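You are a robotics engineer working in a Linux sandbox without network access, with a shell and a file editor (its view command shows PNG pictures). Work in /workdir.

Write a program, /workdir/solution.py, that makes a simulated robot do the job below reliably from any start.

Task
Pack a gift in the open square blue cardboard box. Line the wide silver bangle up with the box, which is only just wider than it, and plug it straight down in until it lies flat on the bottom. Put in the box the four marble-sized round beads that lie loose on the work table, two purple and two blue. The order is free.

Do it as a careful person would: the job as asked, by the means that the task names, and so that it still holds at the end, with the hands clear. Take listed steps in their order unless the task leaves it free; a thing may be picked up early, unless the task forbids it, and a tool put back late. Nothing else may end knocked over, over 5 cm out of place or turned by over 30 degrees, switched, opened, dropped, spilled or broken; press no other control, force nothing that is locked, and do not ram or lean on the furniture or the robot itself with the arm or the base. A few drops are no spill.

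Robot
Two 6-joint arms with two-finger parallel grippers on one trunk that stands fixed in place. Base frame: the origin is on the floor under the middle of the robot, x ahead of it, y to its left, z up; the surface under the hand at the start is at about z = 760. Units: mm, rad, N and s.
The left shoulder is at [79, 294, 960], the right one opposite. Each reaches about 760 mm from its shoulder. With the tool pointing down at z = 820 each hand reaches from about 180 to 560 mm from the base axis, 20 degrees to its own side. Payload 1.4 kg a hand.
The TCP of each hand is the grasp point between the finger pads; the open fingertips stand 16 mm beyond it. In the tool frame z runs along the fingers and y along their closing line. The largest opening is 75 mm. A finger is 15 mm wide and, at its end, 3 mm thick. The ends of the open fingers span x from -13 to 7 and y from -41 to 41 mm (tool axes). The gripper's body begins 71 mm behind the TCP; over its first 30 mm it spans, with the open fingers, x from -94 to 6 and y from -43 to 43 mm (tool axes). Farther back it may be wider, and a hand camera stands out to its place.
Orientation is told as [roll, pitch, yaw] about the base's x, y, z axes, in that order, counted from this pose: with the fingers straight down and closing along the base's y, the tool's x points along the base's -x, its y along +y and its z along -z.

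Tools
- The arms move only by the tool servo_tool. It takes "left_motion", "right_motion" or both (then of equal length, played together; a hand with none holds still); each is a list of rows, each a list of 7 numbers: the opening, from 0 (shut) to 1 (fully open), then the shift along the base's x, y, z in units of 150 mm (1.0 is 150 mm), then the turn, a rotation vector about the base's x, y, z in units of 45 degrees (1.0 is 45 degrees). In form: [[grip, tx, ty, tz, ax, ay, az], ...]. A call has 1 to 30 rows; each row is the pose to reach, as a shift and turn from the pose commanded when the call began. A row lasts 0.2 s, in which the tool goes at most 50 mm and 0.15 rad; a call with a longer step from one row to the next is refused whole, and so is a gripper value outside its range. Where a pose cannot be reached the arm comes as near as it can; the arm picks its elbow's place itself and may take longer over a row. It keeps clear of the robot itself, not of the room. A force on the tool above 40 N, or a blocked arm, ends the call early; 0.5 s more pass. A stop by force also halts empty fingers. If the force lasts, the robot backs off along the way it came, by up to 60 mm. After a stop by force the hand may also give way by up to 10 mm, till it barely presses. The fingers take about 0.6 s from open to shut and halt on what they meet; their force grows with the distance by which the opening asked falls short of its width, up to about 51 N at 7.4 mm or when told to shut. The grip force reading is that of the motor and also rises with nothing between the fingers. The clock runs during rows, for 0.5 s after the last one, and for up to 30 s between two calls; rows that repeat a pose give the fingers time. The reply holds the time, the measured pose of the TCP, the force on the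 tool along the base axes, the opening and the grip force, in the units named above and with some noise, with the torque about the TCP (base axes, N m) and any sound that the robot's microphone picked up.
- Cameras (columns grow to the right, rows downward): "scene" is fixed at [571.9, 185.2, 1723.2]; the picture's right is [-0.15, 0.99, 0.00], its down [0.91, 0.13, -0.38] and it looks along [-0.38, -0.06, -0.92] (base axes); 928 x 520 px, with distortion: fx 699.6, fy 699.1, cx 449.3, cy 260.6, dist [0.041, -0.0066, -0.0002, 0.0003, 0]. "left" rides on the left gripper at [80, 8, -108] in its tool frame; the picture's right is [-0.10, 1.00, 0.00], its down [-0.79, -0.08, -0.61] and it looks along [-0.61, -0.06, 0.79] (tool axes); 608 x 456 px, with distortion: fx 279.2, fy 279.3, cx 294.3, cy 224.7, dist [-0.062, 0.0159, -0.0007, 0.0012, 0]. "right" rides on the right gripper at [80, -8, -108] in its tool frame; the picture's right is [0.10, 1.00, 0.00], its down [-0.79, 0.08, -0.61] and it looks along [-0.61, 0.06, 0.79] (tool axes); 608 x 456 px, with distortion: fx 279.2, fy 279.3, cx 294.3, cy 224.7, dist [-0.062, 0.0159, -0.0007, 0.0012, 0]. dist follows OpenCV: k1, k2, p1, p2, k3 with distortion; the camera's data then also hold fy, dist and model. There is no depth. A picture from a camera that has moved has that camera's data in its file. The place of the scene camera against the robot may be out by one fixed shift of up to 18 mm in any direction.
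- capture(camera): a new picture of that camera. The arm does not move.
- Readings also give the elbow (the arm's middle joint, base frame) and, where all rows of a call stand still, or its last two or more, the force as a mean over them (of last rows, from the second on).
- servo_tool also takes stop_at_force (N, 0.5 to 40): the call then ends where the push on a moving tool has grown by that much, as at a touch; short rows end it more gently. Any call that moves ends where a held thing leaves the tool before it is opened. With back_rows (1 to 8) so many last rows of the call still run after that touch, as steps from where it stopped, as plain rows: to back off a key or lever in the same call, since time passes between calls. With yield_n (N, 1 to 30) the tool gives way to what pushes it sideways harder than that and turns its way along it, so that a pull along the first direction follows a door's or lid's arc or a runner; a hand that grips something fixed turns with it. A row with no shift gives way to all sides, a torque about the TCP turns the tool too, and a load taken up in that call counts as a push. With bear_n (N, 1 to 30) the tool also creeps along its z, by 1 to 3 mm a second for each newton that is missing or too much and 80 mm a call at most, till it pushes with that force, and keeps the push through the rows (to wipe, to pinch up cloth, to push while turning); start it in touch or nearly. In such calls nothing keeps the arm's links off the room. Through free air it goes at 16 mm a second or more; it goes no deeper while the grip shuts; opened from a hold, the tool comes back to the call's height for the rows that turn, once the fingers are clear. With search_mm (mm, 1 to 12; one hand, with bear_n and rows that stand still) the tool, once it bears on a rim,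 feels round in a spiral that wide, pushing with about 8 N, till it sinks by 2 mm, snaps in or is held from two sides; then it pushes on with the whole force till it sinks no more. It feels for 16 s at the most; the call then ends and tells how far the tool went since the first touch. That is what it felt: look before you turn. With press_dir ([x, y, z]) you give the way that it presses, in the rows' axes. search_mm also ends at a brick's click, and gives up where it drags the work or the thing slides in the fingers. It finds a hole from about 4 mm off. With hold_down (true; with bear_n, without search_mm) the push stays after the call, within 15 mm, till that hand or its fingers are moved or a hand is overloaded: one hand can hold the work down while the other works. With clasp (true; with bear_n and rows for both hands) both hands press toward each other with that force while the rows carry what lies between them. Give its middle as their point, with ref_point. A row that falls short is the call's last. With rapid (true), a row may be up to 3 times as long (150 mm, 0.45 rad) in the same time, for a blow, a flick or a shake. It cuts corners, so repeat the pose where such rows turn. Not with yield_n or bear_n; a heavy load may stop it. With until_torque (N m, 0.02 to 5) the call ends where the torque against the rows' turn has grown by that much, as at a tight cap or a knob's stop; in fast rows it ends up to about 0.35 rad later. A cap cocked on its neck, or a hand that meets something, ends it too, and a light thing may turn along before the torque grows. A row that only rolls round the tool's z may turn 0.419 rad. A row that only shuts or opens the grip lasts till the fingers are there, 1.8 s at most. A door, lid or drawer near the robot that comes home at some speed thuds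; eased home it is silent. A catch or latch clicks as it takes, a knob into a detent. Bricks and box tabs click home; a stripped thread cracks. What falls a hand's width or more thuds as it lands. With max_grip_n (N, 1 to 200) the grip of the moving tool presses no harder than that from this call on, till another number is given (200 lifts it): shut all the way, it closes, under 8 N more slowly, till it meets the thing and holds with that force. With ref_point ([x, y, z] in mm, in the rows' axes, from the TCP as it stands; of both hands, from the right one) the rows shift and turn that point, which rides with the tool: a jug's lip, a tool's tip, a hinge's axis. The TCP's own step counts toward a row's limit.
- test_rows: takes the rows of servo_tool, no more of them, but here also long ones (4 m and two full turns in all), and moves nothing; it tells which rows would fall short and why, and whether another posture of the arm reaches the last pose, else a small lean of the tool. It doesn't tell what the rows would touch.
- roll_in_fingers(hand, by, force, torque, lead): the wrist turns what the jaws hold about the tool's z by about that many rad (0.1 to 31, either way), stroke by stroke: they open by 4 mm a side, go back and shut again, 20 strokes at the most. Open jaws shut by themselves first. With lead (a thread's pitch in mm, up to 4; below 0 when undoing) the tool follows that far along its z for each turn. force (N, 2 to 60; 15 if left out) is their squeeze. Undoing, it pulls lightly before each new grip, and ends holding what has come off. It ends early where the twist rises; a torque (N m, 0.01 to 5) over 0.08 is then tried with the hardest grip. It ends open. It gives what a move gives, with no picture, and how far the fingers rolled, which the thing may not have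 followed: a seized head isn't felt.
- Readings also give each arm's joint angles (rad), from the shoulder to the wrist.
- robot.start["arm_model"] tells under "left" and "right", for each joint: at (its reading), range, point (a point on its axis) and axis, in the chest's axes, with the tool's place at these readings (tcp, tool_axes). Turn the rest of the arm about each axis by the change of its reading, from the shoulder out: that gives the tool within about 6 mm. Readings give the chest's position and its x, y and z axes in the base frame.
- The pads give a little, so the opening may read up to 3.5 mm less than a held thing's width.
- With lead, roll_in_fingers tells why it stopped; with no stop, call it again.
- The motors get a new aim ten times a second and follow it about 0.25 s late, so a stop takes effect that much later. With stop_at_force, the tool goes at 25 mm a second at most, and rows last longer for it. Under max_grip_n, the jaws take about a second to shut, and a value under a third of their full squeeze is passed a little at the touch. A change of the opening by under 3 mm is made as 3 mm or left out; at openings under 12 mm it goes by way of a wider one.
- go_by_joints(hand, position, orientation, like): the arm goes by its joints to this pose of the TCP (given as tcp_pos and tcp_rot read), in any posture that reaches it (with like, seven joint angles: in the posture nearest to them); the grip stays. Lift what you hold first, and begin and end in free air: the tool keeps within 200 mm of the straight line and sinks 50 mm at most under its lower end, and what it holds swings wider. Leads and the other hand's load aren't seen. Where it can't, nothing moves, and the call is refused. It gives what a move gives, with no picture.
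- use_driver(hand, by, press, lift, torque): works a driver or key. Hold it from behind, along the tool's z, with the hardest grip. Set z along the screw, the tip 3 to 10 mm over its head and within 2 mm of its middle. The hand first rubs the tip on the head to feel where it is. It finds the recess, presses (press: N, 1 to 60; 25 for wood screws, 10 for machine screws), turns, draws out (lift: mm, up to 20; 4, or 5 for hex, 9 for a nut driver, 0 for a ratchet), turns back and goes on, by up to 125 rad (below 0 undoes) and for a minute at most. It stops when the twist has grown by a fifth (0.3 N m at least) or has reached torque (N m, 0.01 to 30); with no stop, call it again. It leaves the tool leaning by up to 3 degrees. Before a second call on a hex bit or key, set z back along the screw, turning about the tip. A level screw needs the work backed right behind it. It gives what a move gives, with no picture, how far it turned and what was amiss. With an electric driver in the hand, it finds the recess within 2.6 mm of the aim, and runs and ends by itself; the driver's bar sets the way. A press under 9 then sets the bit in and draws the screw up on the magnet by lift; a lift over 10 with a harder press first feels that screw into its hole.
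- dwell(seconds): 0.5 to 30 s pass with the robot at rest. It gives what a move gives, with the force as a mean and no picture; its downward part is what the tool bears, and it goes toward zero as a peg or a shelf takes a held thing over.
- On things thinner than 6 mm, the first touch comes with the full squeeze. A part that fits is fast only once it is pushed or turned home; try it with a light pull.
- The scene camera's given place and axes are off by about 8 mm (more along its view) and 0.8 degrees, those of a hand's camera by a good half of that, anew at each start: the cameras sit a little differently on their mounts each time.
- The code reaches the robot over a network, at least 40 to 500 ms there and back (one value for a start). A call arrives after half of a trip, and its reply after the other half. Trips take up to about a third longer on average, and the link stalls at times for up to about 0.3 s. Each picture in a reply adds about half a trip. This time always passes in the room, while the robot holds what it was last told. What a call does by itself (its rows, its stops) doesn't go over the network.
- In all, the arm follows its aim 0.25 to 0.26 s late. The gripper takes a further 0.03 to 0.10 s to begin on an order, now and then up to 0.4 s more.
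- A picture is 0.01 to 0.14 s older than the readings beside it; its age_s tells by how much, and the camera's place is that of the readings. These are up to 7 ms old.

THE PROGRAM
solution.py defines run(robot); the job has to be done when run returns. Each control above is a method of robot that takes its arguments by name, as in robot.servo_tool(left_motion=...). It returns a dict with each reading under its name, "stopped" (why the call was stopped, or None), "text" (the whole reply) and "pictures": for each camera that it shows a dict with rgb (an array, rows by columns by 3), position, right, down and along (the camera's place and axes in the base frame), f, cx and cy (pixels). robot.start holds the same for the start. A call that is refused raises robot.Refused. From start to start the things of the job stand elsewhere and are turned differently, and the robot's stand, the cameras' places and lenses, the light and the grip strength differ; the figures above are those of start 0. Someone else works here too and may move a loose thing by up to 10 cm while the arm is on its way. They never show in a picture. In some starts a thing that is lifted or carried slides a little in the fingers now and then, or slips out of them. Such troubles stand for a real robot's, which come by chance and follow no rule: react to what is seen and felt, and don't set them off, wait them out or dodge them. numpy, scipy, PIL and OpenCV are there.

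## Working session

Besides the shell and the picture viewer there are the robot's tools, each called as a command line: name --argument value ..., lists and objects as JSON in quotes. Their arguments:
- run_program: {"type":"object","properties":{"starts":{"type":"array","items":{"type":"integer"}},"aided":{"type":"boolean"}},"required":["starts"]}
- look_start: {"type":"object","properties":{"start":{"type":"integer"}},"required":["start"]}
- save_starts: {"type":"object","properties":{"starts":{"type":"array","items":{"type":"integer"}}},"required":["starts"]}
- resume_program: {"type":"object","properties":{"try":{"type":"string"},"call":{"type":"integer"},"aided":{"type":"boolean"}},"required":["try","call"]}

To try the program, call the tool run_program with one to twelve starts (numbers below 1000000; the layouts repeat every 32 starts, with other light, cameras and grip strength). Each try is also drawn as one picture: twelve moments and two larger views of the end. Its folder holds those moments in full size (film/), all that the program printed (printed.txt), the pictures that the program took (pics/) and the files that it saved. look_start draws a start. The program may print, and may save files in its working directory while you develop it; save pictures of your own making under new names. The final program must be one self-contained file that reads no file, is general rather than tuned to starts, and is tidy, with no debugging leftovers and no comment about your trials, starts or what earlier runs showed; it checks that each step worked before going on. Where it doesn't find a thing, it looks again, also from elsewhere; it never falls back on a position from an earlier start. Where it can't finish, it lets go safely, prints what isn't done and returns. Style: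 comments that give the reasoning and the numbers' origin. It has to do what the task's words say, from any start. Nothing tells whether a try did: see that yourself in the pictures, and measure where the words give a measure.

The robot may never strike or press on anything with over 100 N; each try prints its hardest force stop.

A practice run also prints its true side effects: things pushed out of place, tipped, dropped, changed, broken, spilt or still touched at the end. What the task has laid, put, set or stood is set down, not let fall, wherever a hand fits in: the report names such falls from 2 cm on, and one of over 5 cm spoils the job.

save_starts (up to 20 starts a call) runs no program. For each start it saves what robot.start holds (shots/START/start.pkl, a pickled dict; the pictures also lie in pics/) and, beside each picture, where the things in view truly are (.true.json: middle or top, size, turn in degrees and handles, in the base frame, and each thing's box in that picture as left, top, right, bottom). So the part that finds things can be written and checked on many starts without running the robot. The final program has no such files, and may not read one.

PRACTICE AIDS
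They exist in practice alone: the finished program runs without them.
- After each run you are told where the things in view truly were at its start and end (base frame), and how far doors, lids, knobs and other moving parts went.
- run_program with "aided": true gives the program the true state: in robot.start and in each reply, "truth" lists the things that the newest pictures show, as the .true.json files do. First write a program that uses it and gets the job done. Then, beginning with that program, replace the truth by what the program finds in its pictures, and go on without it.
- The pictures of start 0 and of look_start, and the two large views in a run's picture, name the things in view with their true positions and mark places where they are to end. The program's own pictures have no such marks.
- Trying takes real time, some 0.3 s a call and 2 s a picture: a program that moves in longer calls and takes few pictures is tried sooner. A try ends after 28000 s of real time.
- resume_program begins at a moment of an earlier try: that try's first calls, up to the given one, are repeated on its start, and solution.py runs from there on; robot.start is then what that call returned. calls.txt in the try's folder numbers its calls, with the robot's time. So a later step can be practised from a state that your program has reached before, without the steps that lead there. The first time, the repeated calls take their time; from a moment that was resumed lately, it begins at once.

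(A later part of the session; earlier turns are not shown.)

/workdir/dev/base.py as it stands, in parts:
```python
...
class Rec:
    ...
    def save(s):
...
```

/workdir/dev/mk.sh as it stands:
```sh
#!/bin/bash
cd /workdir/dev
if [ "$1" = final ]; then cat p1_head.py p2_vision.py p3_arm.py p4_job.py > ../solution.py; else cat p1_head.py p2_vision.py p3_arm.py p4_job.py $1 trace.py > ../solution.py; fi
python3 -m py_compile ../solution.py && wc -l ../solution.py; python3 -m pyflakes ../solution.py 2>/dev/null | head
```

```bash
cd /workdir/dev; ./mk.sh final; cp ../solution.py final_c.py; awk 'length>120' ../solution.py | wc -l
```

```text
1647 ../solution.py
0
```

run_program --starts '[48,49,50,51,52,53,54,55,56,57,58,59]'

```text
start 48: the program ran to its end; ended at 262 s after 199 calls; force stops 0; side effects: none; picture: runs/070_start48/film.png
truly, at the start (base frame, mm): silver bangle middle [325.0, 233.0, 769.0], turned 80.0 degrees; gift box middle [410.0, -44.0, 773.0], turned 173.0 degrees; large amethyst bead middle [259.0, -268.0, 768.0], turned -118.0 degrees; large amethyst bead middle [440.0, 263.0, 768.0], turned 14.0 degrees; large lapis bead middle [306.0, -323.0, 768.0], turned 163.0 degrees; large lapis bead middle [278.0, 63.0, 768.0], turned 94.0 degrees; round pendant blank middle [566.0, -32.0, 761.0], turned -90.0 degrees; round-nose pliers handle middle [589.0, -215.0, 764.0], turned to -0.0 degrees (shut 17.0, open 0.0); peacock pendant middle [588.0, 47.0, 766.0], turned -90.0 degrees; chain-nose pliers middle [580.0, 147.0, 764.0], turned -90.0 degrees; round-nose pliers middle [613.0, -242.0, 764.0], turned 28.0 degrees; stone bead link middle [609.0, 63.0, 764.0], turned 90.0 degrees; stone bead link middle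 [609.0, 32.0, 764.0], turned -90.0 degrees; chain-nose pliers handle middle [616.0, 155.0, 764.0], turned to -0.0 degrees (shut 17.0, open 0.0); wire-wrapped silk bead middle [626.0, 6.0, 765.0], turned -91.0 degrees; wire-wrapped silk bead middle [633.0, 84.0, 765.0], turned -128.0 degrees
truly, at the end (base frame, mm): silver bangle middle [393.0, -48.0, 773.0], turned 52.0 degrees; gift box middle [393.0, -48.0, 773.0], turned 174.0 degrees; large amethyst bead middle [399.0, -41.0, 772.0], turned -166.0 degrees; large amethyst bead middle [380.0, -35.0, 772.0], turned -27.0 degrees; large lapis bead middle [384.0, -56.0, 772.0], turned 178.0 degrees; large lapis bead middle [406.0, -67.0, 772.0], turned 78.0 degrees; leather polishing block middle [570.0, -480.0, 772.0], turned -20.0 degrees; turquoise bead middle [575.0, 455.0, 764.0], turned -43.0 degrees; steel bench block middle [590.0, 570.0, 769.0], turned -84.0 degrees; copper disc middle [565.0, 635.0, 761.0], turned -90.0 degrees; flat-nose pliers middle [607.0, 373.0, 764.0], turned -18.0 degrees; flat-nose pliers handle middle [610.0, 408.0, 764.0], turned to -0.0 degrees (shut 17.0, open 0.0); howlite bead middle [560.0, -305.0, 764.0], turned 4.0 degrees; copper disc middle [605.0, 650.0, 761.0], turned -90.0 degrees; measuring jug middle [620.0, -680.0, 832.0], turned 155.0 degrees; copper disc middle [632.0, 623.0, 761.0], turned -90.0 degrees
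truly, parts that move: round-nose pliers handle turns from 17 (shut) to 0 (open) degrees: -0 at the start, -0 to -0 on the way, -0 at the end; chain-nose pliers handle turns from 17 (shut) to 0 (open) degrees: -0 at the start, -0 to -0 on the way, -0 at the end; flat-nose pliers handle turns from 17 (shut) to 0 (open) degrees: -0 at the start, -0 to -0 on the way, -0 at the end

start 49: the program ran to its end; ended at 275 s after 161 calls; force stops 0; side effects: none; picture: runs/070_start49/film.png
truly, at the start (base frame, mm): silver bangle middle [429.0, 166.0, 769.0], turned -131.0 degrees; gift box middle [450.0, 19.0, 773.0], turned -80.0 degrees; large amethyst bead middle [388.0, -120.0, 768.0], turned 81.0 degrees; large amethyst bead middle [349.0, 396.0, 768.0], turned -9.0 degrees; large lapis bead middle [292.0, -205.0, 768.0], turned -37.0 degrees; large lapis bead middle [291.0, -23.0, 768.0], turned -167.0 degrees; chain-nose pliers middle [580.0, 147.0, 764.0], turned -90.0 degrees; round pendant blank middle [566.0, -32.0, 761.0], turned -90.0 degrees; peacock pendant middle [588.0, 47.0, 766.0], turned -90.0 degrees; round-nose pliers handle middle [589.0, -215.0, 764.0], turned to -0.0 degrees (shut 17.0, open 0.0); chain-nose pliers handle middle [616.0, 155.0, 764.0], turned to -0.0 degrees (shut 17.0, open 0.0); stone bead link middle [609.0, 63.0, 764.0], turned 90.0 degrees; round-nose pliers middle [613.0, -242.0, 764.0], turned 28.0 degrees; stone bead link middle [609.0, 32.0, 764.0], turned -90.0 degrees; wire-wrapped silk bead middle [633.0, 84.0, 765.0], turned -128.0 degrees; wire-wrapped silk bead middle [626.0, 6.0, 765.0], turned -91.0 degrees
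truly, at the end (base frame, mm): silver bangle middle [439.0, 2.0, 773.0], turned -147.0 degrees; gift box middle [439.0, 2.0, 773.0], turned -81.0 degrees; large amethyst bead middle [437.0, -5.0, 772.0], turned 40.0 degrees; large amethyst bead middle [421.0, 8.0, 772.0], turned -57.0 degrees; large lapis bead middle [450.0, 16.0, 772.0], turned 33.0 degrees; large lapis bead middle [451.0, -16.0, 772.0], turned -153.0 degrees; leather polishing block middle [570.0, -480.0, 772.0], turned -20.0 degrees; turquoise bead middle [575.0, 455.0, 764.0], turned -43.0 degrees; copper disc middle [565.0, 635.0, 761.0], turned -90.0 degrees; steel bench block middle [590.0, 570.0, 769.0], turned -84.0 degrees; flat-nose pliers middle [607.0, 373.0, 764.0], turned -18.0 degrees; flat-nose pliers handle middle [610.0, 408.0, 764.0], turned to -0.0 degrees (shut 17.0, open 0.0); howlite bead middle [560.0, -305.0, 764.0], turned 4.0 degrees; copper disc middle [605.0, 650.0, 761.0], turned -90.0 degrees; measuring jug middle [620.0, -680.0, 832.0], turned 155.0 degrees; copper disc middle [632.0, 623.0, 761.0], turned -90.0 degrees
truly, parts that move: round-nose pliers handle turns from 17 (shut) to 0 (open) degrees: -0 at the start, -0 to -0 on the way, -0 at the end; chain-nose pliers handle turns from 17 (shut) to 0 (open) degrees: -0 at the start, -0 to -0 on the way, -0 at the end; flat-nose pliers handle turns from 17 (shut) to 0 (open) degrees: -0 at the start, -0 to -0 on the way, -0 at the end

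start 50: the program ran to its end; ended at 238 s after 175 calls; force stops 0; side effects: none; picture: runs/070_start50/film.png
truly, at the start (base frame, mm): silver bangle middle [473.0, 293.0, 769.0], turned -75.0 degrees; gift box middle [479.0, -122.0, 773.0], turned -168.0 degrees; large amethyst bead middle [335.0, -276.0, 768.0], turned 100.0 degrees; large amethyst bead middle [413.0, 171.0, 768.0], turned 12.0 degrees; large lapis bead middle [339.0, -210.0, 768.0], turned 149.0 degrees; large lapis bead middle [460.0, -213.0, 768.0], turned 3.0 degrees; chain-nose pliers middle [630.0, 97.0, 764.0], turned -90.0 degrees; howlite bead middle [610.0, -355.0, 764.0], turned 4.0 degrees; round-nose pliers handle middle [639.0, -265.0, 764.0], turned to -0.0 degrees (shut 17.0, open 0.0); round-nose pliers middle [663.0, -292.0, 764.0], turned 28.0 degrees; peacock pendant middle [638.0, -3.0, 766.0], turned -90.0 degrees; chain-nose pliers handle middle [666.0, 105.0, 764.0], turned to -0.0 degrees (shut 17.0, open 0.0); stone bead link middle [659.0, 13.0, 764.0], turned 90.0 degrees; stone bead link middle [659.0, -18.0, 764.0], turned -90.0 degrees; wire-wrapped silk bead middle [683.0, 34.0, 765.0], turned -128.0 degrees; flat-nose pliers middle [657.0, 323.0, 764.0], turned -18.0 degrees
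truly, at the end (base frame, mm): silver bangle middle [468.0, -117.0, 773.0], turned -137.0 degrees; gift box middle [468.0, -117.0, 773.0], turned -167.0 degrees; large amethyst bead middle [491.0, -115.0, 772.0], turned 113.0 degrees; large amethyst bead middle [476.0, -124.0, 772.0], turned -17.0 degrees; large lapis bead middle [455.0, -126.0, 772.0], turned 157.0 degrees; large lapis bead middle [460.0, -99.0, 772.0], turned 6.0 degrees; howlite bead middle [610.0, -355.0, 764.0], turned 4.0 degrees; steel bench block middle [640.0, 520.0, 769.0], turned -84.0 degrees; turquoise bead middle [625.0, 405.0, 764.0], turned -43.0 degrees
truly, parts that move: round-nose pliers handle turns from 17 (shut) to 0 (open) degrees: -0 at the start, -0 to -0 on the way, -0 at the end; chain-nose pliers handle turns from 17 (shut) to 0 (open) degrees: -0 at the start, -0 to -0 on the way, -0 at the end; flat-nose pliers handle turns from 17 (shut) to 0 (open) degrees: -0 at the start, -0 to -0 on the way, -0 at the end

start 51: the program ran to its end; ended at 309 s after 204 calls; force stops 0; side effects: none; picture: runs/070_start51/film.png
truly, at the start (base frame, mm): silver bangle middle [380.0, 227.0, 769.0], turned -127.0 degrees; gift box middle [516.0, -76.0, 773.0], turned 16.0 degrees; large amethyst bead middle [327.0, -141.0, 768.0], turned 98.0 degrees; large amethyst bead middle [337.0, 396.0, 768.0], turned -111.0 degrees; large lapis bead middle [456.0, -225.0, 768.0], turned 132.0 degrees; large lapis bead middle [379.0, -64.0, 768.0], turned 52.0 degrees; round pendant blank middle [616.0, -82.0, 761.0], turned -90.0 degrees; round-nose pliers handle middle [639.0, -265.0, 764.0], turned to -0.0 degrees (shut 17.0, open 0.0); peacock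 pendant middle [638.0, -3.0, 766.0], turned -90.0 degrees; steel bench block middle [640.0, 520.0, 769.0], turned -84.0 degrees; stone bead link middle [659.0, -18.0, 764.0], turned -90.0 degrees; round-nose pliers middle [663.0, -292.0, 764.0], turned 28.0 degrees; wire-wrapped silk bead middle [676.0, -44.0, 765.0], turned -91.0 degrees; stone bead link middle [659.0, 13.0, 764.0], turned 90.0 degrees; stone bead link middle [689.0, -68.0, 764.0], turned 174.0 degrees
truly, at the end (base frame, mm): silver bangle middle [510.0, -74.0, 773.0], turned 179.0 degrees; gift box middle [510.0, -74.0, 773.0], turned 16.0 degrees; large amethyst bead middle [502.0, -81.0, 772.0], turned 95.0 degrees; large amethyst bead middle [520.0, -79.0, 772.0], turned 164.0 degrees; large lapis bead middle [533.0, -69.0, 772.0], turned 115.0 degrees; large lapis bead middle [504.0, -53.0, 772.0], turned 92.0 degrees; leather polishing block middle [620.0, -530.0, 772.0], turned -20.0 degrees; howlite bead middle [610.0, -355.0, 764.0], turned 4.0 degrees
truly, parts that move: round-nose pliers handle turns from 17 (shut) to 0 (open) degrees: -0 at the start, -0 to -0 on the way, -0 at the end; chain-nose pliers handle turns from 17 (shut) to 0 (open) degrees: -0 at the start, -0 to -0 on the way, -0 at the end; flat-nose pliers handle turns from 17 (shut) to 0 (open) degrees: -0 at the start, -0 to -0 on the way, -0 at the end

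start 52: the program ran to its end; ended at 283 s after 169 calls; force stops 0; side effects: none; picture: runs/070_start52/film.png
truly, at the start (base frame, mm): silver bangle middle [499.0, 131.0, 769.0], turned -151.0 degrees; gift box middle [475.0, -15.0, 773.0], turned -23.0 degrees; large amethyst bead middle [364.0, -335.0, 768.0], turned -106.0 degrees; large amethyst bead middle [445.0, 303.0, 768.0], turned -91.0 degrees; large lapis bead middle [595.0, -296.0, 768.0], turned 35.0 degrees; large lapis bead middle [402.0, -287.0, 768.0], turned 109.0 degrees; round pendant blank middle [666.0, -132.0, 761.0], turned -90.0 degrees
truly, at the end (base frame, mm): silver bangle middle [466.0, -14.0, 773.0], turned -167.0 degrees; gift box middle [466.0, -14.0, 773.0], turned -22.0 degrees; large amethyst bead middle [458.0, -31.0, 772.0], turned -69.0 degrees; large amethyst bead middle [460.0, -1.0, 772.0], turned -133.0 degrees; large lapis bead middle [473.0, -20.0, 772.0], turned 95.0 degrees; large lapis bead middle [480.0, -1.0, 772.0], turned 138.0 degrees; howlite bead middle [660.0, -405.0, 764.0], turned 4.0 degrees
truly, parts that move: chain-nose pliers handle turns from 17 (shut) to 0 (open) degrees: -0 at the start, -0 to -0 on the way, -0 at the end; flat-nose pliers handle turns from 17 (shut) to 0 (open) degrees: -0 at the start, -0 to -0 on the way, -0 at the end; round-nose pliers handle turns from 17 (shut) to 0 (open) degrees: -0 at the start, -0 to -0 on the way, -0 at the end; kitchen scale tare button slides from 0 (shut) to 2 (open) mm: -0 at the start, -0 to -0 on the way, -0 at the end

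start 53: the program ran to its end; ended at 206 s after 153 calls; force stops 0; side effects: none; picture: runs/070_start53/film.png
truly, at the start (base frame, mm): silver bangle middle [327.0, 174.0, 769.0], turned -47.0 degrees; gift box middle [480.0, 47.0, 773.0], turned 158.0 degrees; large amethyst bead middle [338.0, -91.0, 768.0], turned 50.0 degrees; large amethyst bead middle [351.0, 342.0, 768.0], turned 18.0 degrees; large lapis bead middle [386.0, -370.0, 768.0], turned 82.0 degrees; large lapis bead middle [423.0, -213.0, 768.0], turned -18.0 degrees; chain-nose pliers middle [580.0, 97.0, 764.0], turned -90.0 degrees; round pendant blank middle [566.0, -82.0, 761.0], turned -90.0 degrees; peacock pendant middle [588.0, -3.0, 766.0], turned -90.0 degrees; chain-nose pliers handle middle [616.0, 105.0, 764.0], turned to -0.0 degrees (shut 17.0, open 0.0); stone bead link middle [609.0, 13.0, 764.0], turned 90.0 degrees; stone bead link middle [609.0, -18.0, 764.0], turned -90.0 degrees; wire-wrapped silk bead middle [633.0, 34.0, 765.0], turned -128.0 degrees; round-nose pliers handle middle [589.0, -265.0, 764.0], turned to -0.0 degrees (shut 17.0, open 0.0); stone bead link middle [653.0, 50.0, 764.0], turned 45.0 degrees; flat-nose pliers middle [607.0, 323.0, 764.0], turned -18.0 degrees
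truly, at the end (base frame, mm): silver bangle middle [485.0, 55.0, 773.0], turned -35.0 degrees; gift box middle [485.0, 55.0, 773.0], turned 176.0 degrees; large amethyst bead middle [498.0, 35.0, 772.0], turned 32.0 degrees; large amethyst bead middle [465.0, 69.0, 772.0], turned 15.0 degrees; large lapis bead middle [498.0, 66.0, 772.0], turned 88.0 degrees; large lapis bead middle [481.0, 50.0, 772.0], turned -21.0 degrees; leather polishing block middle [570.0, -530.0, 772.0], turned -20.0 degrees; copper disc middle [565.0, 585.0, 761.0], turned -90.0 degrees; steel bench block middle [590.0, 520.0, 769.0], turned -84.0 degrees; turquoise bead middle [575.0, 405.0, 764.0], turned -43.0 degrees; howlite bead middle [560.0, -355.0, 764.0], turned 4.0 degrees; flat-nose pliers middle [607.0, 323.0, 764.0], turned -18.0 degrees; flat-nose pliers handle middle [610.0, 358.0, 764.0], turned to -0.0 degrees (shut 17.0, open 0.0); round-nose pliers middle [613.0, -292.0, 764.0], turned 28.0 degrees; measuring jug middle [620.0, -730.0, 832.0], turned 155.0 degrees
truly, parts that move: chain-nose pliers handle turns from 17 (shut) to 0 (open) degrees: -0 at the start, -0 to -0 on the way, -0 at the end; round-nose pliers handle turns from 17 (shut) to 0 (open) degrees: -0 at the start, -0 to -0 on the way, -0 at the end; flat-nose pliers handle turns from 17 (shut) to 0 (open) degrees: -0 at the start, -0 to -0 on the way, -0 at the end; kitchen scale tare button slides from 0 (shut) to 2 (open) mm: -0 at the start, -0 to -0 on the way, -0 at the end

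start 54: the program ran to its end; ended at 206 s after 152 calls; force stops 0; side effects: none; picture: runs/070_start54/film.png
truly, at the start (base frame, mm): silver bangle middle [335.0, 168.0, 769.0], turned -97.0 degrees; gift box middle [362.0, -47.0, 773.0], turned -53.0 degrees; large amethyst bead middle [463.0, -214.0, 768.0], turned 2.0 degrees; large amethyst bead middle [461.0, 306.0, 768.0], turned -135.0 degrees; large lapis bead middle [411.0, -294.0, 768.0], turned 63.0 degrees; large lapis bead middle [395.0, -146.0, 768.0], turned -31.0 degrees; round pendant blank middle [566.0, -82.0, 761.0], turned -90.0 degrees; round-nose pliers handle middle [589.0, -265.0, 764.0], turned to -0.0 degrees (shut 17.0, open 0.0); chain-nose pliers middle [580.0, 97.0, 764.0], turned -90.0 degrees; peacock pendant middle [588.0, -2.0, 766.0], turned -90.0 degrees; howlite bead middle [560.0, -355.0, 764.0], turned 4.0 degrees; round-nose pliers middle [613.0, -292.0, 764.0], turned 28.0 degrees; stone bead link middle [609.0, -18.0, 764.0], turned -90.0 degrees; wire-wrapped silk bead middle [626.0, -43.0, 765.0], turned -91.0 degrees; stone bead link middle [609.0, 13.0, 764.0], turned 90.0 degrees; stone bead link middle [639.0, -68.0, 764.0], turned 174.0 degrees
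truly, at the end (base frame, mm): silver bangle middle [364.0, -35.0, 773.0], turned -121.0 degrees; gift box middle [364.0, -35.0, 773.0], turned -54.0 degrees; large amethyst bead middle [372.0, -24.0, 772.0], turned 56.0 degrees; large amethyst bead middle [348.0, -21.0, 772.0], turned -68.0 degrees; large lapis bead middle [378.0, -52.0, 772.0], turned 47.0 degrees; large lapis bead middle [357.0, -45.0, 772.0], turned -40.0 degrees; leather polishing block middle [570.0, -530.0, 772.0], turned -20.0 degrees; turquoise bead middle [575.0, 405.0, 764.0], turned -43.0 degrees; howlite bead middle [560.0, -355.0, 764.0], turned 4.0 degrees; flat-nose pliers middle [607.0, 323.0, 764.0], turned -18.0 degrees; flat-nose pliers handle middle [610.0, 358.0, 764.0], turned to -0.0 degrees (shut 17.0, open 0.0); round-nose pliers middle [613.0, -292.0, 764.0], turned 28.0 degrees; measuring jug middle [620.0, -730.0, 832.0], turned 155.0 degrees
truly, parts that move: round-nose pliers handle turns from 17 (shut) to 0 (open) degrees: -0 at the start, -0 to -0 on the way, -0 at the end; flat-nose pliers handle turns from 17 (shut) to 0 (open) degrees: -0 at the start, -0 to -0 on the way, -0 at the end; chain-nose pliers handle turns from 17 (shut) to 0 (open) degrees: -0 at the start, -0 to -0 on the way, -0 at the end; kitchen scale tare button slides from 0 (shut) to 2 (open) mm: -0 at the start, -0 to -0 on the way, -0 at the end

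start 55: the program ran to its end; ended at 248 s after 170 calls; force stops 0; side effects: none; picture: runs/070_start55/film.png
truly, at the start (base frame, mm): silver bangle middle [429.0, 220.0, 769.0], turned 85.0 degrees; gift box middle [442.0, 29.0, 773.0], turned -166.0 degrees; large amethyst bead middle [512.0, -266.0, 768.0], turned -77.0 degrees; large amethyst bead middle [494.0, 166.0, 768.0], turned 19.0 degrees; large lapis bead middle [374.0, -372.0, 768.0], turned 178.0 degrees; large lapis bead middle [344.0, -146.0, 768.0], turned 40.0 degrees; round pendant blank middle [616.0, -132.0, 761.0], turned -90.0 degrees; copper disc middle [615.0, 535.0, 761.0], turned -90.0 degrees; steel bench block middle [640.0, 470.0, 769.0], turned -84.0 degrees; peacock pendant middle [638.0, -53.0, 766.0], turned -90.0 degrees
truly, at the end (base frame, mm): silver bangle middle [444.0, 40.0, 773.0], turned 62.0 degrees; gift box middle [444.0, 40.0, 773.0], turned -167.0 degrees; large amethyst bead middle [442.0, 32.0, 772.0], turned -15.0 degrees; large amethyst bead middle [437.0, 51.0, 772.0], turned 40.0 degrees; large lapis bead middle [463.0, 55.0, 772.0], turned 155.0 degrees; large lapis bead middle [463.0, 37.0, 772.0], turned 76.0 degrees; leather polishing block middle [620.0, -580.0, 772.0], turned -20.0 degrees; howlite bead middle [610.0, -405.0, 764.0], turned 4.0 degrees
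truly, parts that move: chain-nose pliers handle turns from 17 (shut) to 0 (open) degrees: -0 at the start, -0 to -0 on the way, -0 at the end; flat-nose pliers handle turns from 17 (shut) to 0 (open) degrees: -0 at the start, -0 to -0 on the way, -0 at the end; round-nose pliers handle turns from 17 (shut) to 0 (open) degrees: -0 at the start, -0 to -0 on the way, -0 at the end; kitchen scale tare button slides from 0 (shut) to 2 (open) mm: -0 at the start, -0 to -0 on the way, -0 at the end

start 56: the program ran to its end; ended at 233 s after 155 calls; force stops 0; side effects: none; picture: runs/070_start56/film.png
truly, at the start (base frame, mm): silver bangle middle [564.0, 124.0, 769.0], turned -16.0 degrees; gift box middle [437.0, 4.0, 773.0], turned 144.0 degrees; large amethyst bead middle [480.0, -376.0, 768.0], turned 22.0 degrees; large amethyst bead middle [509.0, 331.0, 768.0], turned -14.0 degrees; large lapis bead middle [383.0, -224.0, 768.0], turned 170.0 degrees; large lapis bead middle [476.0, -280.0, 768.0], turned 52.0 degrees; round pendant blank middle [666.0, -132.0, 761.0], turned -90.0 degrees; round-nose pliers handle middle [689.0, -315.0, 764.0], turned to -0.0 degrees (shut 17.0, open 0.0); round-nose pliers middle [713.0, -342.0, 764.0], turned 28.0 degrees
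truly, at the end (base frame, mm): silver bangle middle [428.0, 5.0, 773.0], turned -37.0 degrees; gift box middle [428.0, 4.0, 773.0], turned 140.0 degrees; large amethyst bead middle [421.0, -6.0, 772.0], turned 71.0 degrees; large amethyst bead middle [405.0, 12.0, 772.0], turned -54.0 degrees; large lapis bead middle [448.0, -2.0, 772.0], turned -55.0 degrees; large lapis bead middle [433.0, 28.0, 772.0], turned 176.0 degrees
truly, parts that move: round-nose pliers handle turns from 17 (shut) to 0 (open) degrees: -0 at the start, -0 to -0 on the way, -0 at the end; chain-nose pliers handle turns from 17 (shut) to 0 (open) degrees: -0 at the start, -0 to -0 on the way, -0 at the end; flat-nose pliers handle turns from 17 (shut) to 0 (open) degrees: -0 at the start, -0 to -0 on the way, -0 at the end

start 57: the program ran to its end; ended at 297 s after 208 calls; force stops 0; side effects: none; picture: runs/070_start57/film.png
truly, at the start (base frame, mm): silver bangle middle [401.0, 293.0, 769.0], turned 146.0 degrees; gift box middle [467.0, -101.0, 773.0], turned 106.0 degrees; large amethyst bead middle [290.0, -308.0, 768.0], turned -25.0 degrees; large amethyst bead middle [313.0, 235.0, 768.0], turned 128.0 degrees; large lapis bead middle [337.0, -185.0, 768.0], turned 11.0 degrees; large lapis bead middle [423.0, -25.0, 768.0], turned 156.0 degrees; round pendant blank middle [566.0, -82.0, 761.0], turned -90.0 degrees; chain-nose pliers middle [580.0, 97.0, 764.0], turned -90.0 degrees; peacock pendant middle [588.0, -3.0, 766.0], turned -90.0 degrees; round-nose pliers handle middle [589.0, -265.0, 764.0], turned to -0.0 degrees (shut 17.0, open 0.0); stone bead link middle [609.0, -18.0, 764.0], turned -90.0 degrees; wire-wrapped silk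 bead middle [626.0, -44.0, 765.0], turned -91.0 degrees; stone bead link middle [609.0, 13.0, 764.0], turned 90.0 degrees; chain-nose pliers handle middle [616.0, 105.0, 764.0], turned to -0.0 degrees (shut 17.0, open 0.0); round-nose pliers middle [613.0, -292.0, 764.0], turned 28.0 degrees; stone bead link middle [639.0, -68.0, 764.0], turned 174.0 degrees
truly, at the end (base frame, mm): silver bangle middle [455.0, -99.0, 773.0], turned 72.0 degrees; gift box middle [455.0, -99.0, 773.0], turned 106.0 degrees; large amethyst bead middle [477.0, -92.0, 772.0], turned 60.0 degrees; large amethyst bead middle [463.0, -109.0, 772.0], turned 69.0 degrees; large lapis bead middle [439.0, -107.0, 772.0], turned 15.0 degrees; large lapis bead middle [455.0, -87.0, 772.0], turned 120.0 degrees; leather polishing block middle [570.0, -530.0, 772.0], turned -20.0 degrees; copper disc middle [565.0, 585.0, 761.0], turned -90.0 degrees; steel bench block middle [590.0, 520.0, 769.0], turned -84.0 degrees; turquoise bead middle [575.0, 405.0, 764.0], turned -43.0 degrees; howlite bead middle [560.0, -355.0, 764.0], turned 4.0 degrees; copper disc middle [605.0, 600.0, 761.0], turned -90.0 degrees; copper disc middle [632.0, 573.0, 761.0], turned -90.0 degrees; flat-nose pliers middle [607.0, 323.0, 764.0], turned -18.0 degrees; flat-nose pliers handle middle [610.0, 358.0, 764.0], turned to -0.0 degrees (shut 17.0, open 0.0); measuring jug middle [620.0, -730.0, 832.0], turned 155.0 degrees
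truly, parts that move: round-nose pliers handle turns from 17 (shut) to 0 (open) degrees: -0 at the start, -0 to -0 on the way, -0 at the end; chain-nose pliers handle turns from 17 (shut) to 0 (open) degrees: -0 at the start, -0 to -0 on the way, -0 at the end; flat-nose pliers handle turns from 17 (shut) to 0 (open) degrees: -0 at the start, -0 to -0 on the way, -0 at the end

start 58: the program ran to its end; ended at 268 s after 167 calls; force stops 0; side effects: none; picture: runs/070_start58/film.png
truly, at the start (base frame, mm): silver bangle middle [432.0, 160.0, 769.0], turned 6.0 degrees; gift box middle [463.0, -2.0, 773.0], turned 22.0 degrees; large amethyst bead middle [402.0, -379.0, 768.0], turned 105.0 degrees; large amethyst bead middle [429.0, 227.0, 768.0], turned -105.0 degrees; large lapis bead middle [475.0, -369.0, 768.0], turned 171.0 degrees; large lapis bead middle [323.0, -47.0, 768.0], turned 100.0 degrees; round pendant blank middle [616.0, -132.0, 761.0], turned -90.0 degrees; copper disc middle [615.0, 535.0, 761.0], turned -90.0 degrees; steel bench block middle [640.0, 470.0, 769.0], turned -84.0 degrees; peacock pendant middle [638.0, -53.0, 766.0], turned -90.0 degrees; stone bead link middle [659.0, -68.0, 764.0], turned -90.0 degrees; stone bead link middle [659.0, -37.0, 764.0], turned 90.0 degrees; round-nose pliers handle middle [639.0, -315.0, 764.0], turned to -0.0 degrees (shut 17.0, open 0.0); wire-wrapped silk bead middle [676.0, -94.0, 765.0], turned -91.0 degrees; flat-nose pliers middle [657.0, 273.0, 764.0], turned -18.0 degrees; copper disc middle [655.0, 550.0, 761.0], turned -90.0 degrees
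truly, at the end (base frame, mm): silver bangle middle [464.0, 8.0, 773.0], turned -10.0 degrees; gift box middle [464.0, 8.0, 773.0], turned 23.0 degrees; large amethyst bead middle [474.0, 6.0, 772.0], turned 134.0 degrees; large amethyst bead middle [487.0, 14.0, 772.0], turned 58.0 degrees; large lapis bead middle [456.0, 1.0, 772.0], turned -143.0 degrees; large lapis bead middle [447.0, 24.0, 772.0], turned 71.0 degrees; leather polishing block middle [620.0, -580.0, 772.0], turned -20.0 degrees; howlite bead middle [610.0, -405.0, 764.0], turned 4.0 degrees
truly, parts that move: round-nose pliers handle turns from 17 (shut) to 0 (open) degrees: -0 at the start, -0 to -0 on the way, -0 at the end; chain-nose pliers handle turns from 17 (shut) to 0 (open) degrees: -0 at the start, -0 to -0 on the way, -0 at the end; flat-nose pliers handle turns from 17 (shut) to 0 (open) degrees: -0 at the start, -0 to -0 on the way, -0 at the end; kitchen scale tare button slides from 0 (shut) to 2 (open) mm: -0 at the start, -0 to -0 on the way, -0 at the end

start 59: the program ran to its end; ended at 317 s after 294 calls; force stops 0; side effects: none; picture: runs/070_start59/film.png
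truly, at the start (base frame, mm): silver bangle middle [458.0, 211.0, 769.0], turned -33.0 degrees; gift box middle [329.0, 36.0, 773.0], turned -123.0 degrees; large amethyst bead middle [276.0, -311.0, 768.0], turned 47.0 degrees; large amethyst bead middle [312.0, 267.0, 768.0], turned 112.0 degrees; large lapis bead middle [302.0, -151.0, 768.0], turned 125.0 degrees; large lapis bead middle [282.0, -225.0, 768.0], turned -8.0 degrees; round pendant blank middle [566.0, -82.0, 761.0], turned -90.0 degrees; round-nose pliers handle middle [589.0, -265.0, 764.0], turned to -0.0 degrees (shut 17.0, open 0.0); steel bench block middle [590.0, 520.0, 769.0], turned -84.0 degrees; copper disc middle [565.0, 585.0, 761.0], turned -90.0 degrees; peacock pendant middle [588.0, -3.0, 766.0], turned -90.0 degrees; flat-nose pliers middle [607.0, 323.0, 764.0], turned -18.0 degrees; stone bead link middle [609.0, -18.0, 764.0], turned -90.0 degrees; round-nose pliers middle [613.0, -292.0, 764.0], turned 28.0 degrees; wire-wrapped silk bead middle [626.0, -44.0, 765.0], turned -91.0 degrees; flat-nose pliers handle middle [610.0, 358.0, 764.0], turned to -0.0 degrees (shut 17.0, open 0.0)
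truly, at the end (base frame, mm): silver bangle middle [315.0, 37.0, 773.0], turned -65.0 degrees; gift box middle [315.0, 37.0, 773.0], turned -122.0 degrees; large amethyst bead middle [321.0, 37.0, 772.0], turned 129.0 degrees; large amethyst bead middle [331.0, 23.0, 772.0], turned 59.0 degrees; large lapis bead middle [320.0, 55.0, 772.0], turned -83.0 degrees; large lapis bead middle [299.0, 32.0, 772.0], turned 146.0 degrees; leather polishing block middle [570.0, -530.0, 772.0], turned -20.0 degrees; copper disc middle [565.0, 585.0, 761.0], turned -90.0 degrees; steel bench block middle [590.0, 520.0, 769.0], turned -84.0 degrees; howlite bead middle [560.0, -355.0, 764.0], turned 4.0 degrees; copper disc middle [605.0, 600.0, 761.0], turned -90.0 degrees; flat-nose pliers middle [607.0, 323.0, 764.0], turned -18.0 degrees; copper disc middle [632.0, 573.0, 761.0], turned -90.0 degrees; flat-nose pliers handle middle [610.0, 358.0, 764.0], turned to -0.0 degrees (shut 17.0, open 0.0); finger ring middle [630.0, -640.0, 762.0], turned -90.0 degrees; round-nose pliers middle [613.0, -292.0, 764.0], turned 28.0 degrees
truly, parts that move: round-nose pliers handle turns from 17 (shut) to 0 (open) degrees: -0 at the start, -0 to -0 on the way, -0 at the end; flat-nose pliers handle turns from 17 (shut) to 0 (open) degrees: -0 at the start, -0 to -0 on the way, -0 at the end; chain-nose pliers handle turns from 17 (shut) to 0 (open) degrees: -0 at the start, -0 to -0 on the way, -0 at the end
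the bead doesn't get down to the box's floor
```

```bash
cd /workdir; cmp solution.py dev/final_c.py && cmp solution.py runs/070_start59/solution.py && echo same; for s in 48 49 50 51 52 53 54 55 56 57 58 59; do echo "$s: $(cat runs/070_start$s/printed.txt)"; done; awk '{print $4}' runs/070_start59/calls.txt | sort | uniq -c; ls runs/070_start59/pics/*.png | xargs -n1 basename | tr '\n' ' '; grep -n -i "open(\|truth\|trial\|start 0\|pickle\|debug" solution.py
```

```text
same
48: 
49: 
50: 
51: 
52: 
53: 
54: 
55: 
56: 
57: 
58: 
59: the bead doesn't get down to the box's floor
     59 capture
    154 servo_tool
     81 test_rows
000_left.png 000_right.png 000_scene.png 004_scene.png 009_left.png 011_left.png 015_left.png 018_left.png 024_left.png 026_left.png 028_left.png 031_left.png 035_left.png 037_left.png 039_left.png 041_left.png 059_left.png 069_left.png 072_left.png 077_left.png 086_left.png 088_left.png 096_left.png 103_right.png 106_right.png 112_right.png 115_right.png 119_right.png 128_right.png 131_right.png 140_right.png 154_right.png 156_right.png 161_right.png 166_right.png 175_right.png 177_right.png 186_right.png 204_right.png 206_right.png 211_right.png 220_right.png 222_right.png 228_right.png 230_right.png 235_right.png 238_right.png 243_right.png 245_right.png 247_right.png 253_right.png 255_right.png 257_right.png 270_scene.png 280_right.png 298_right.png 300_right.png 304_right.png 308_right.png 317_right.png 319_right.png 326_right.png 
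```

View /workdir/runs/070_start59/film.png

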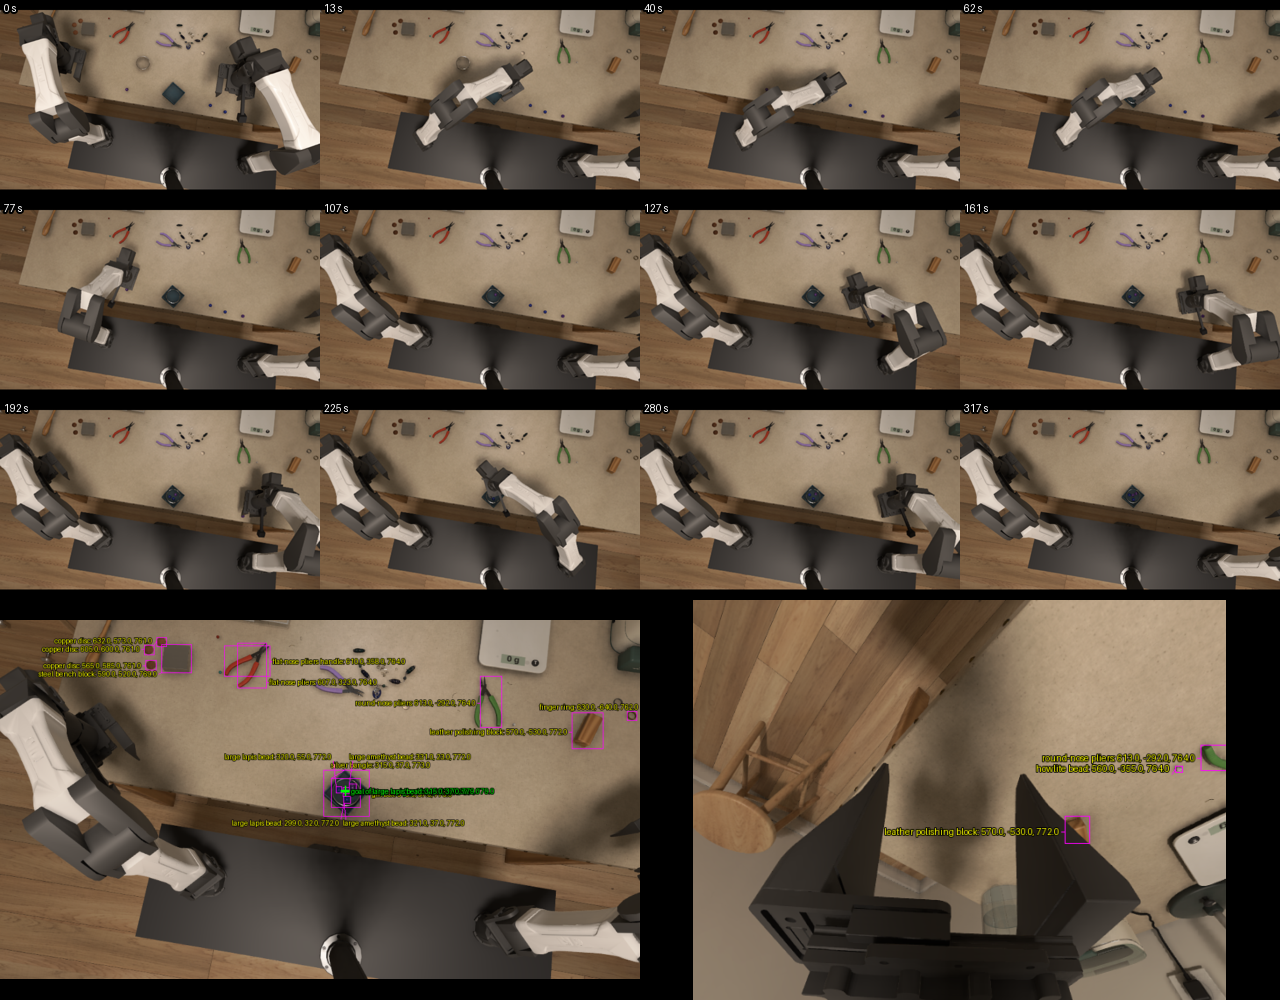

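```bash
cd /workdir; python3 - <<'EOF'
from PIL import Image, ImageDraw
import numpy as np
ns=[186,220,222,228,230,235,238,243,245,253,257,280,317,319,326]
W,H=300,260
im=Image.new('RGB',(5*W,3*H))
for i,n in enumerate(ns):
    p=Image.open(f'runs/070_start59/pics/{n}_right.png').convert('RGB').crop((170,110,430,335)).resize((W,H),Image.LANCZOS)
    p=Image.fromarray((255*(np.asarray(p)/255.)**0.6).astype('uint8'))
    ImageDraw.Draw(p).text((4,4),str(n),fill='yellow')
    im.paste(p,(i%5*W,i//5*H))
im.save('dev/v59.png')
EOF
```

```text
(no output)
```

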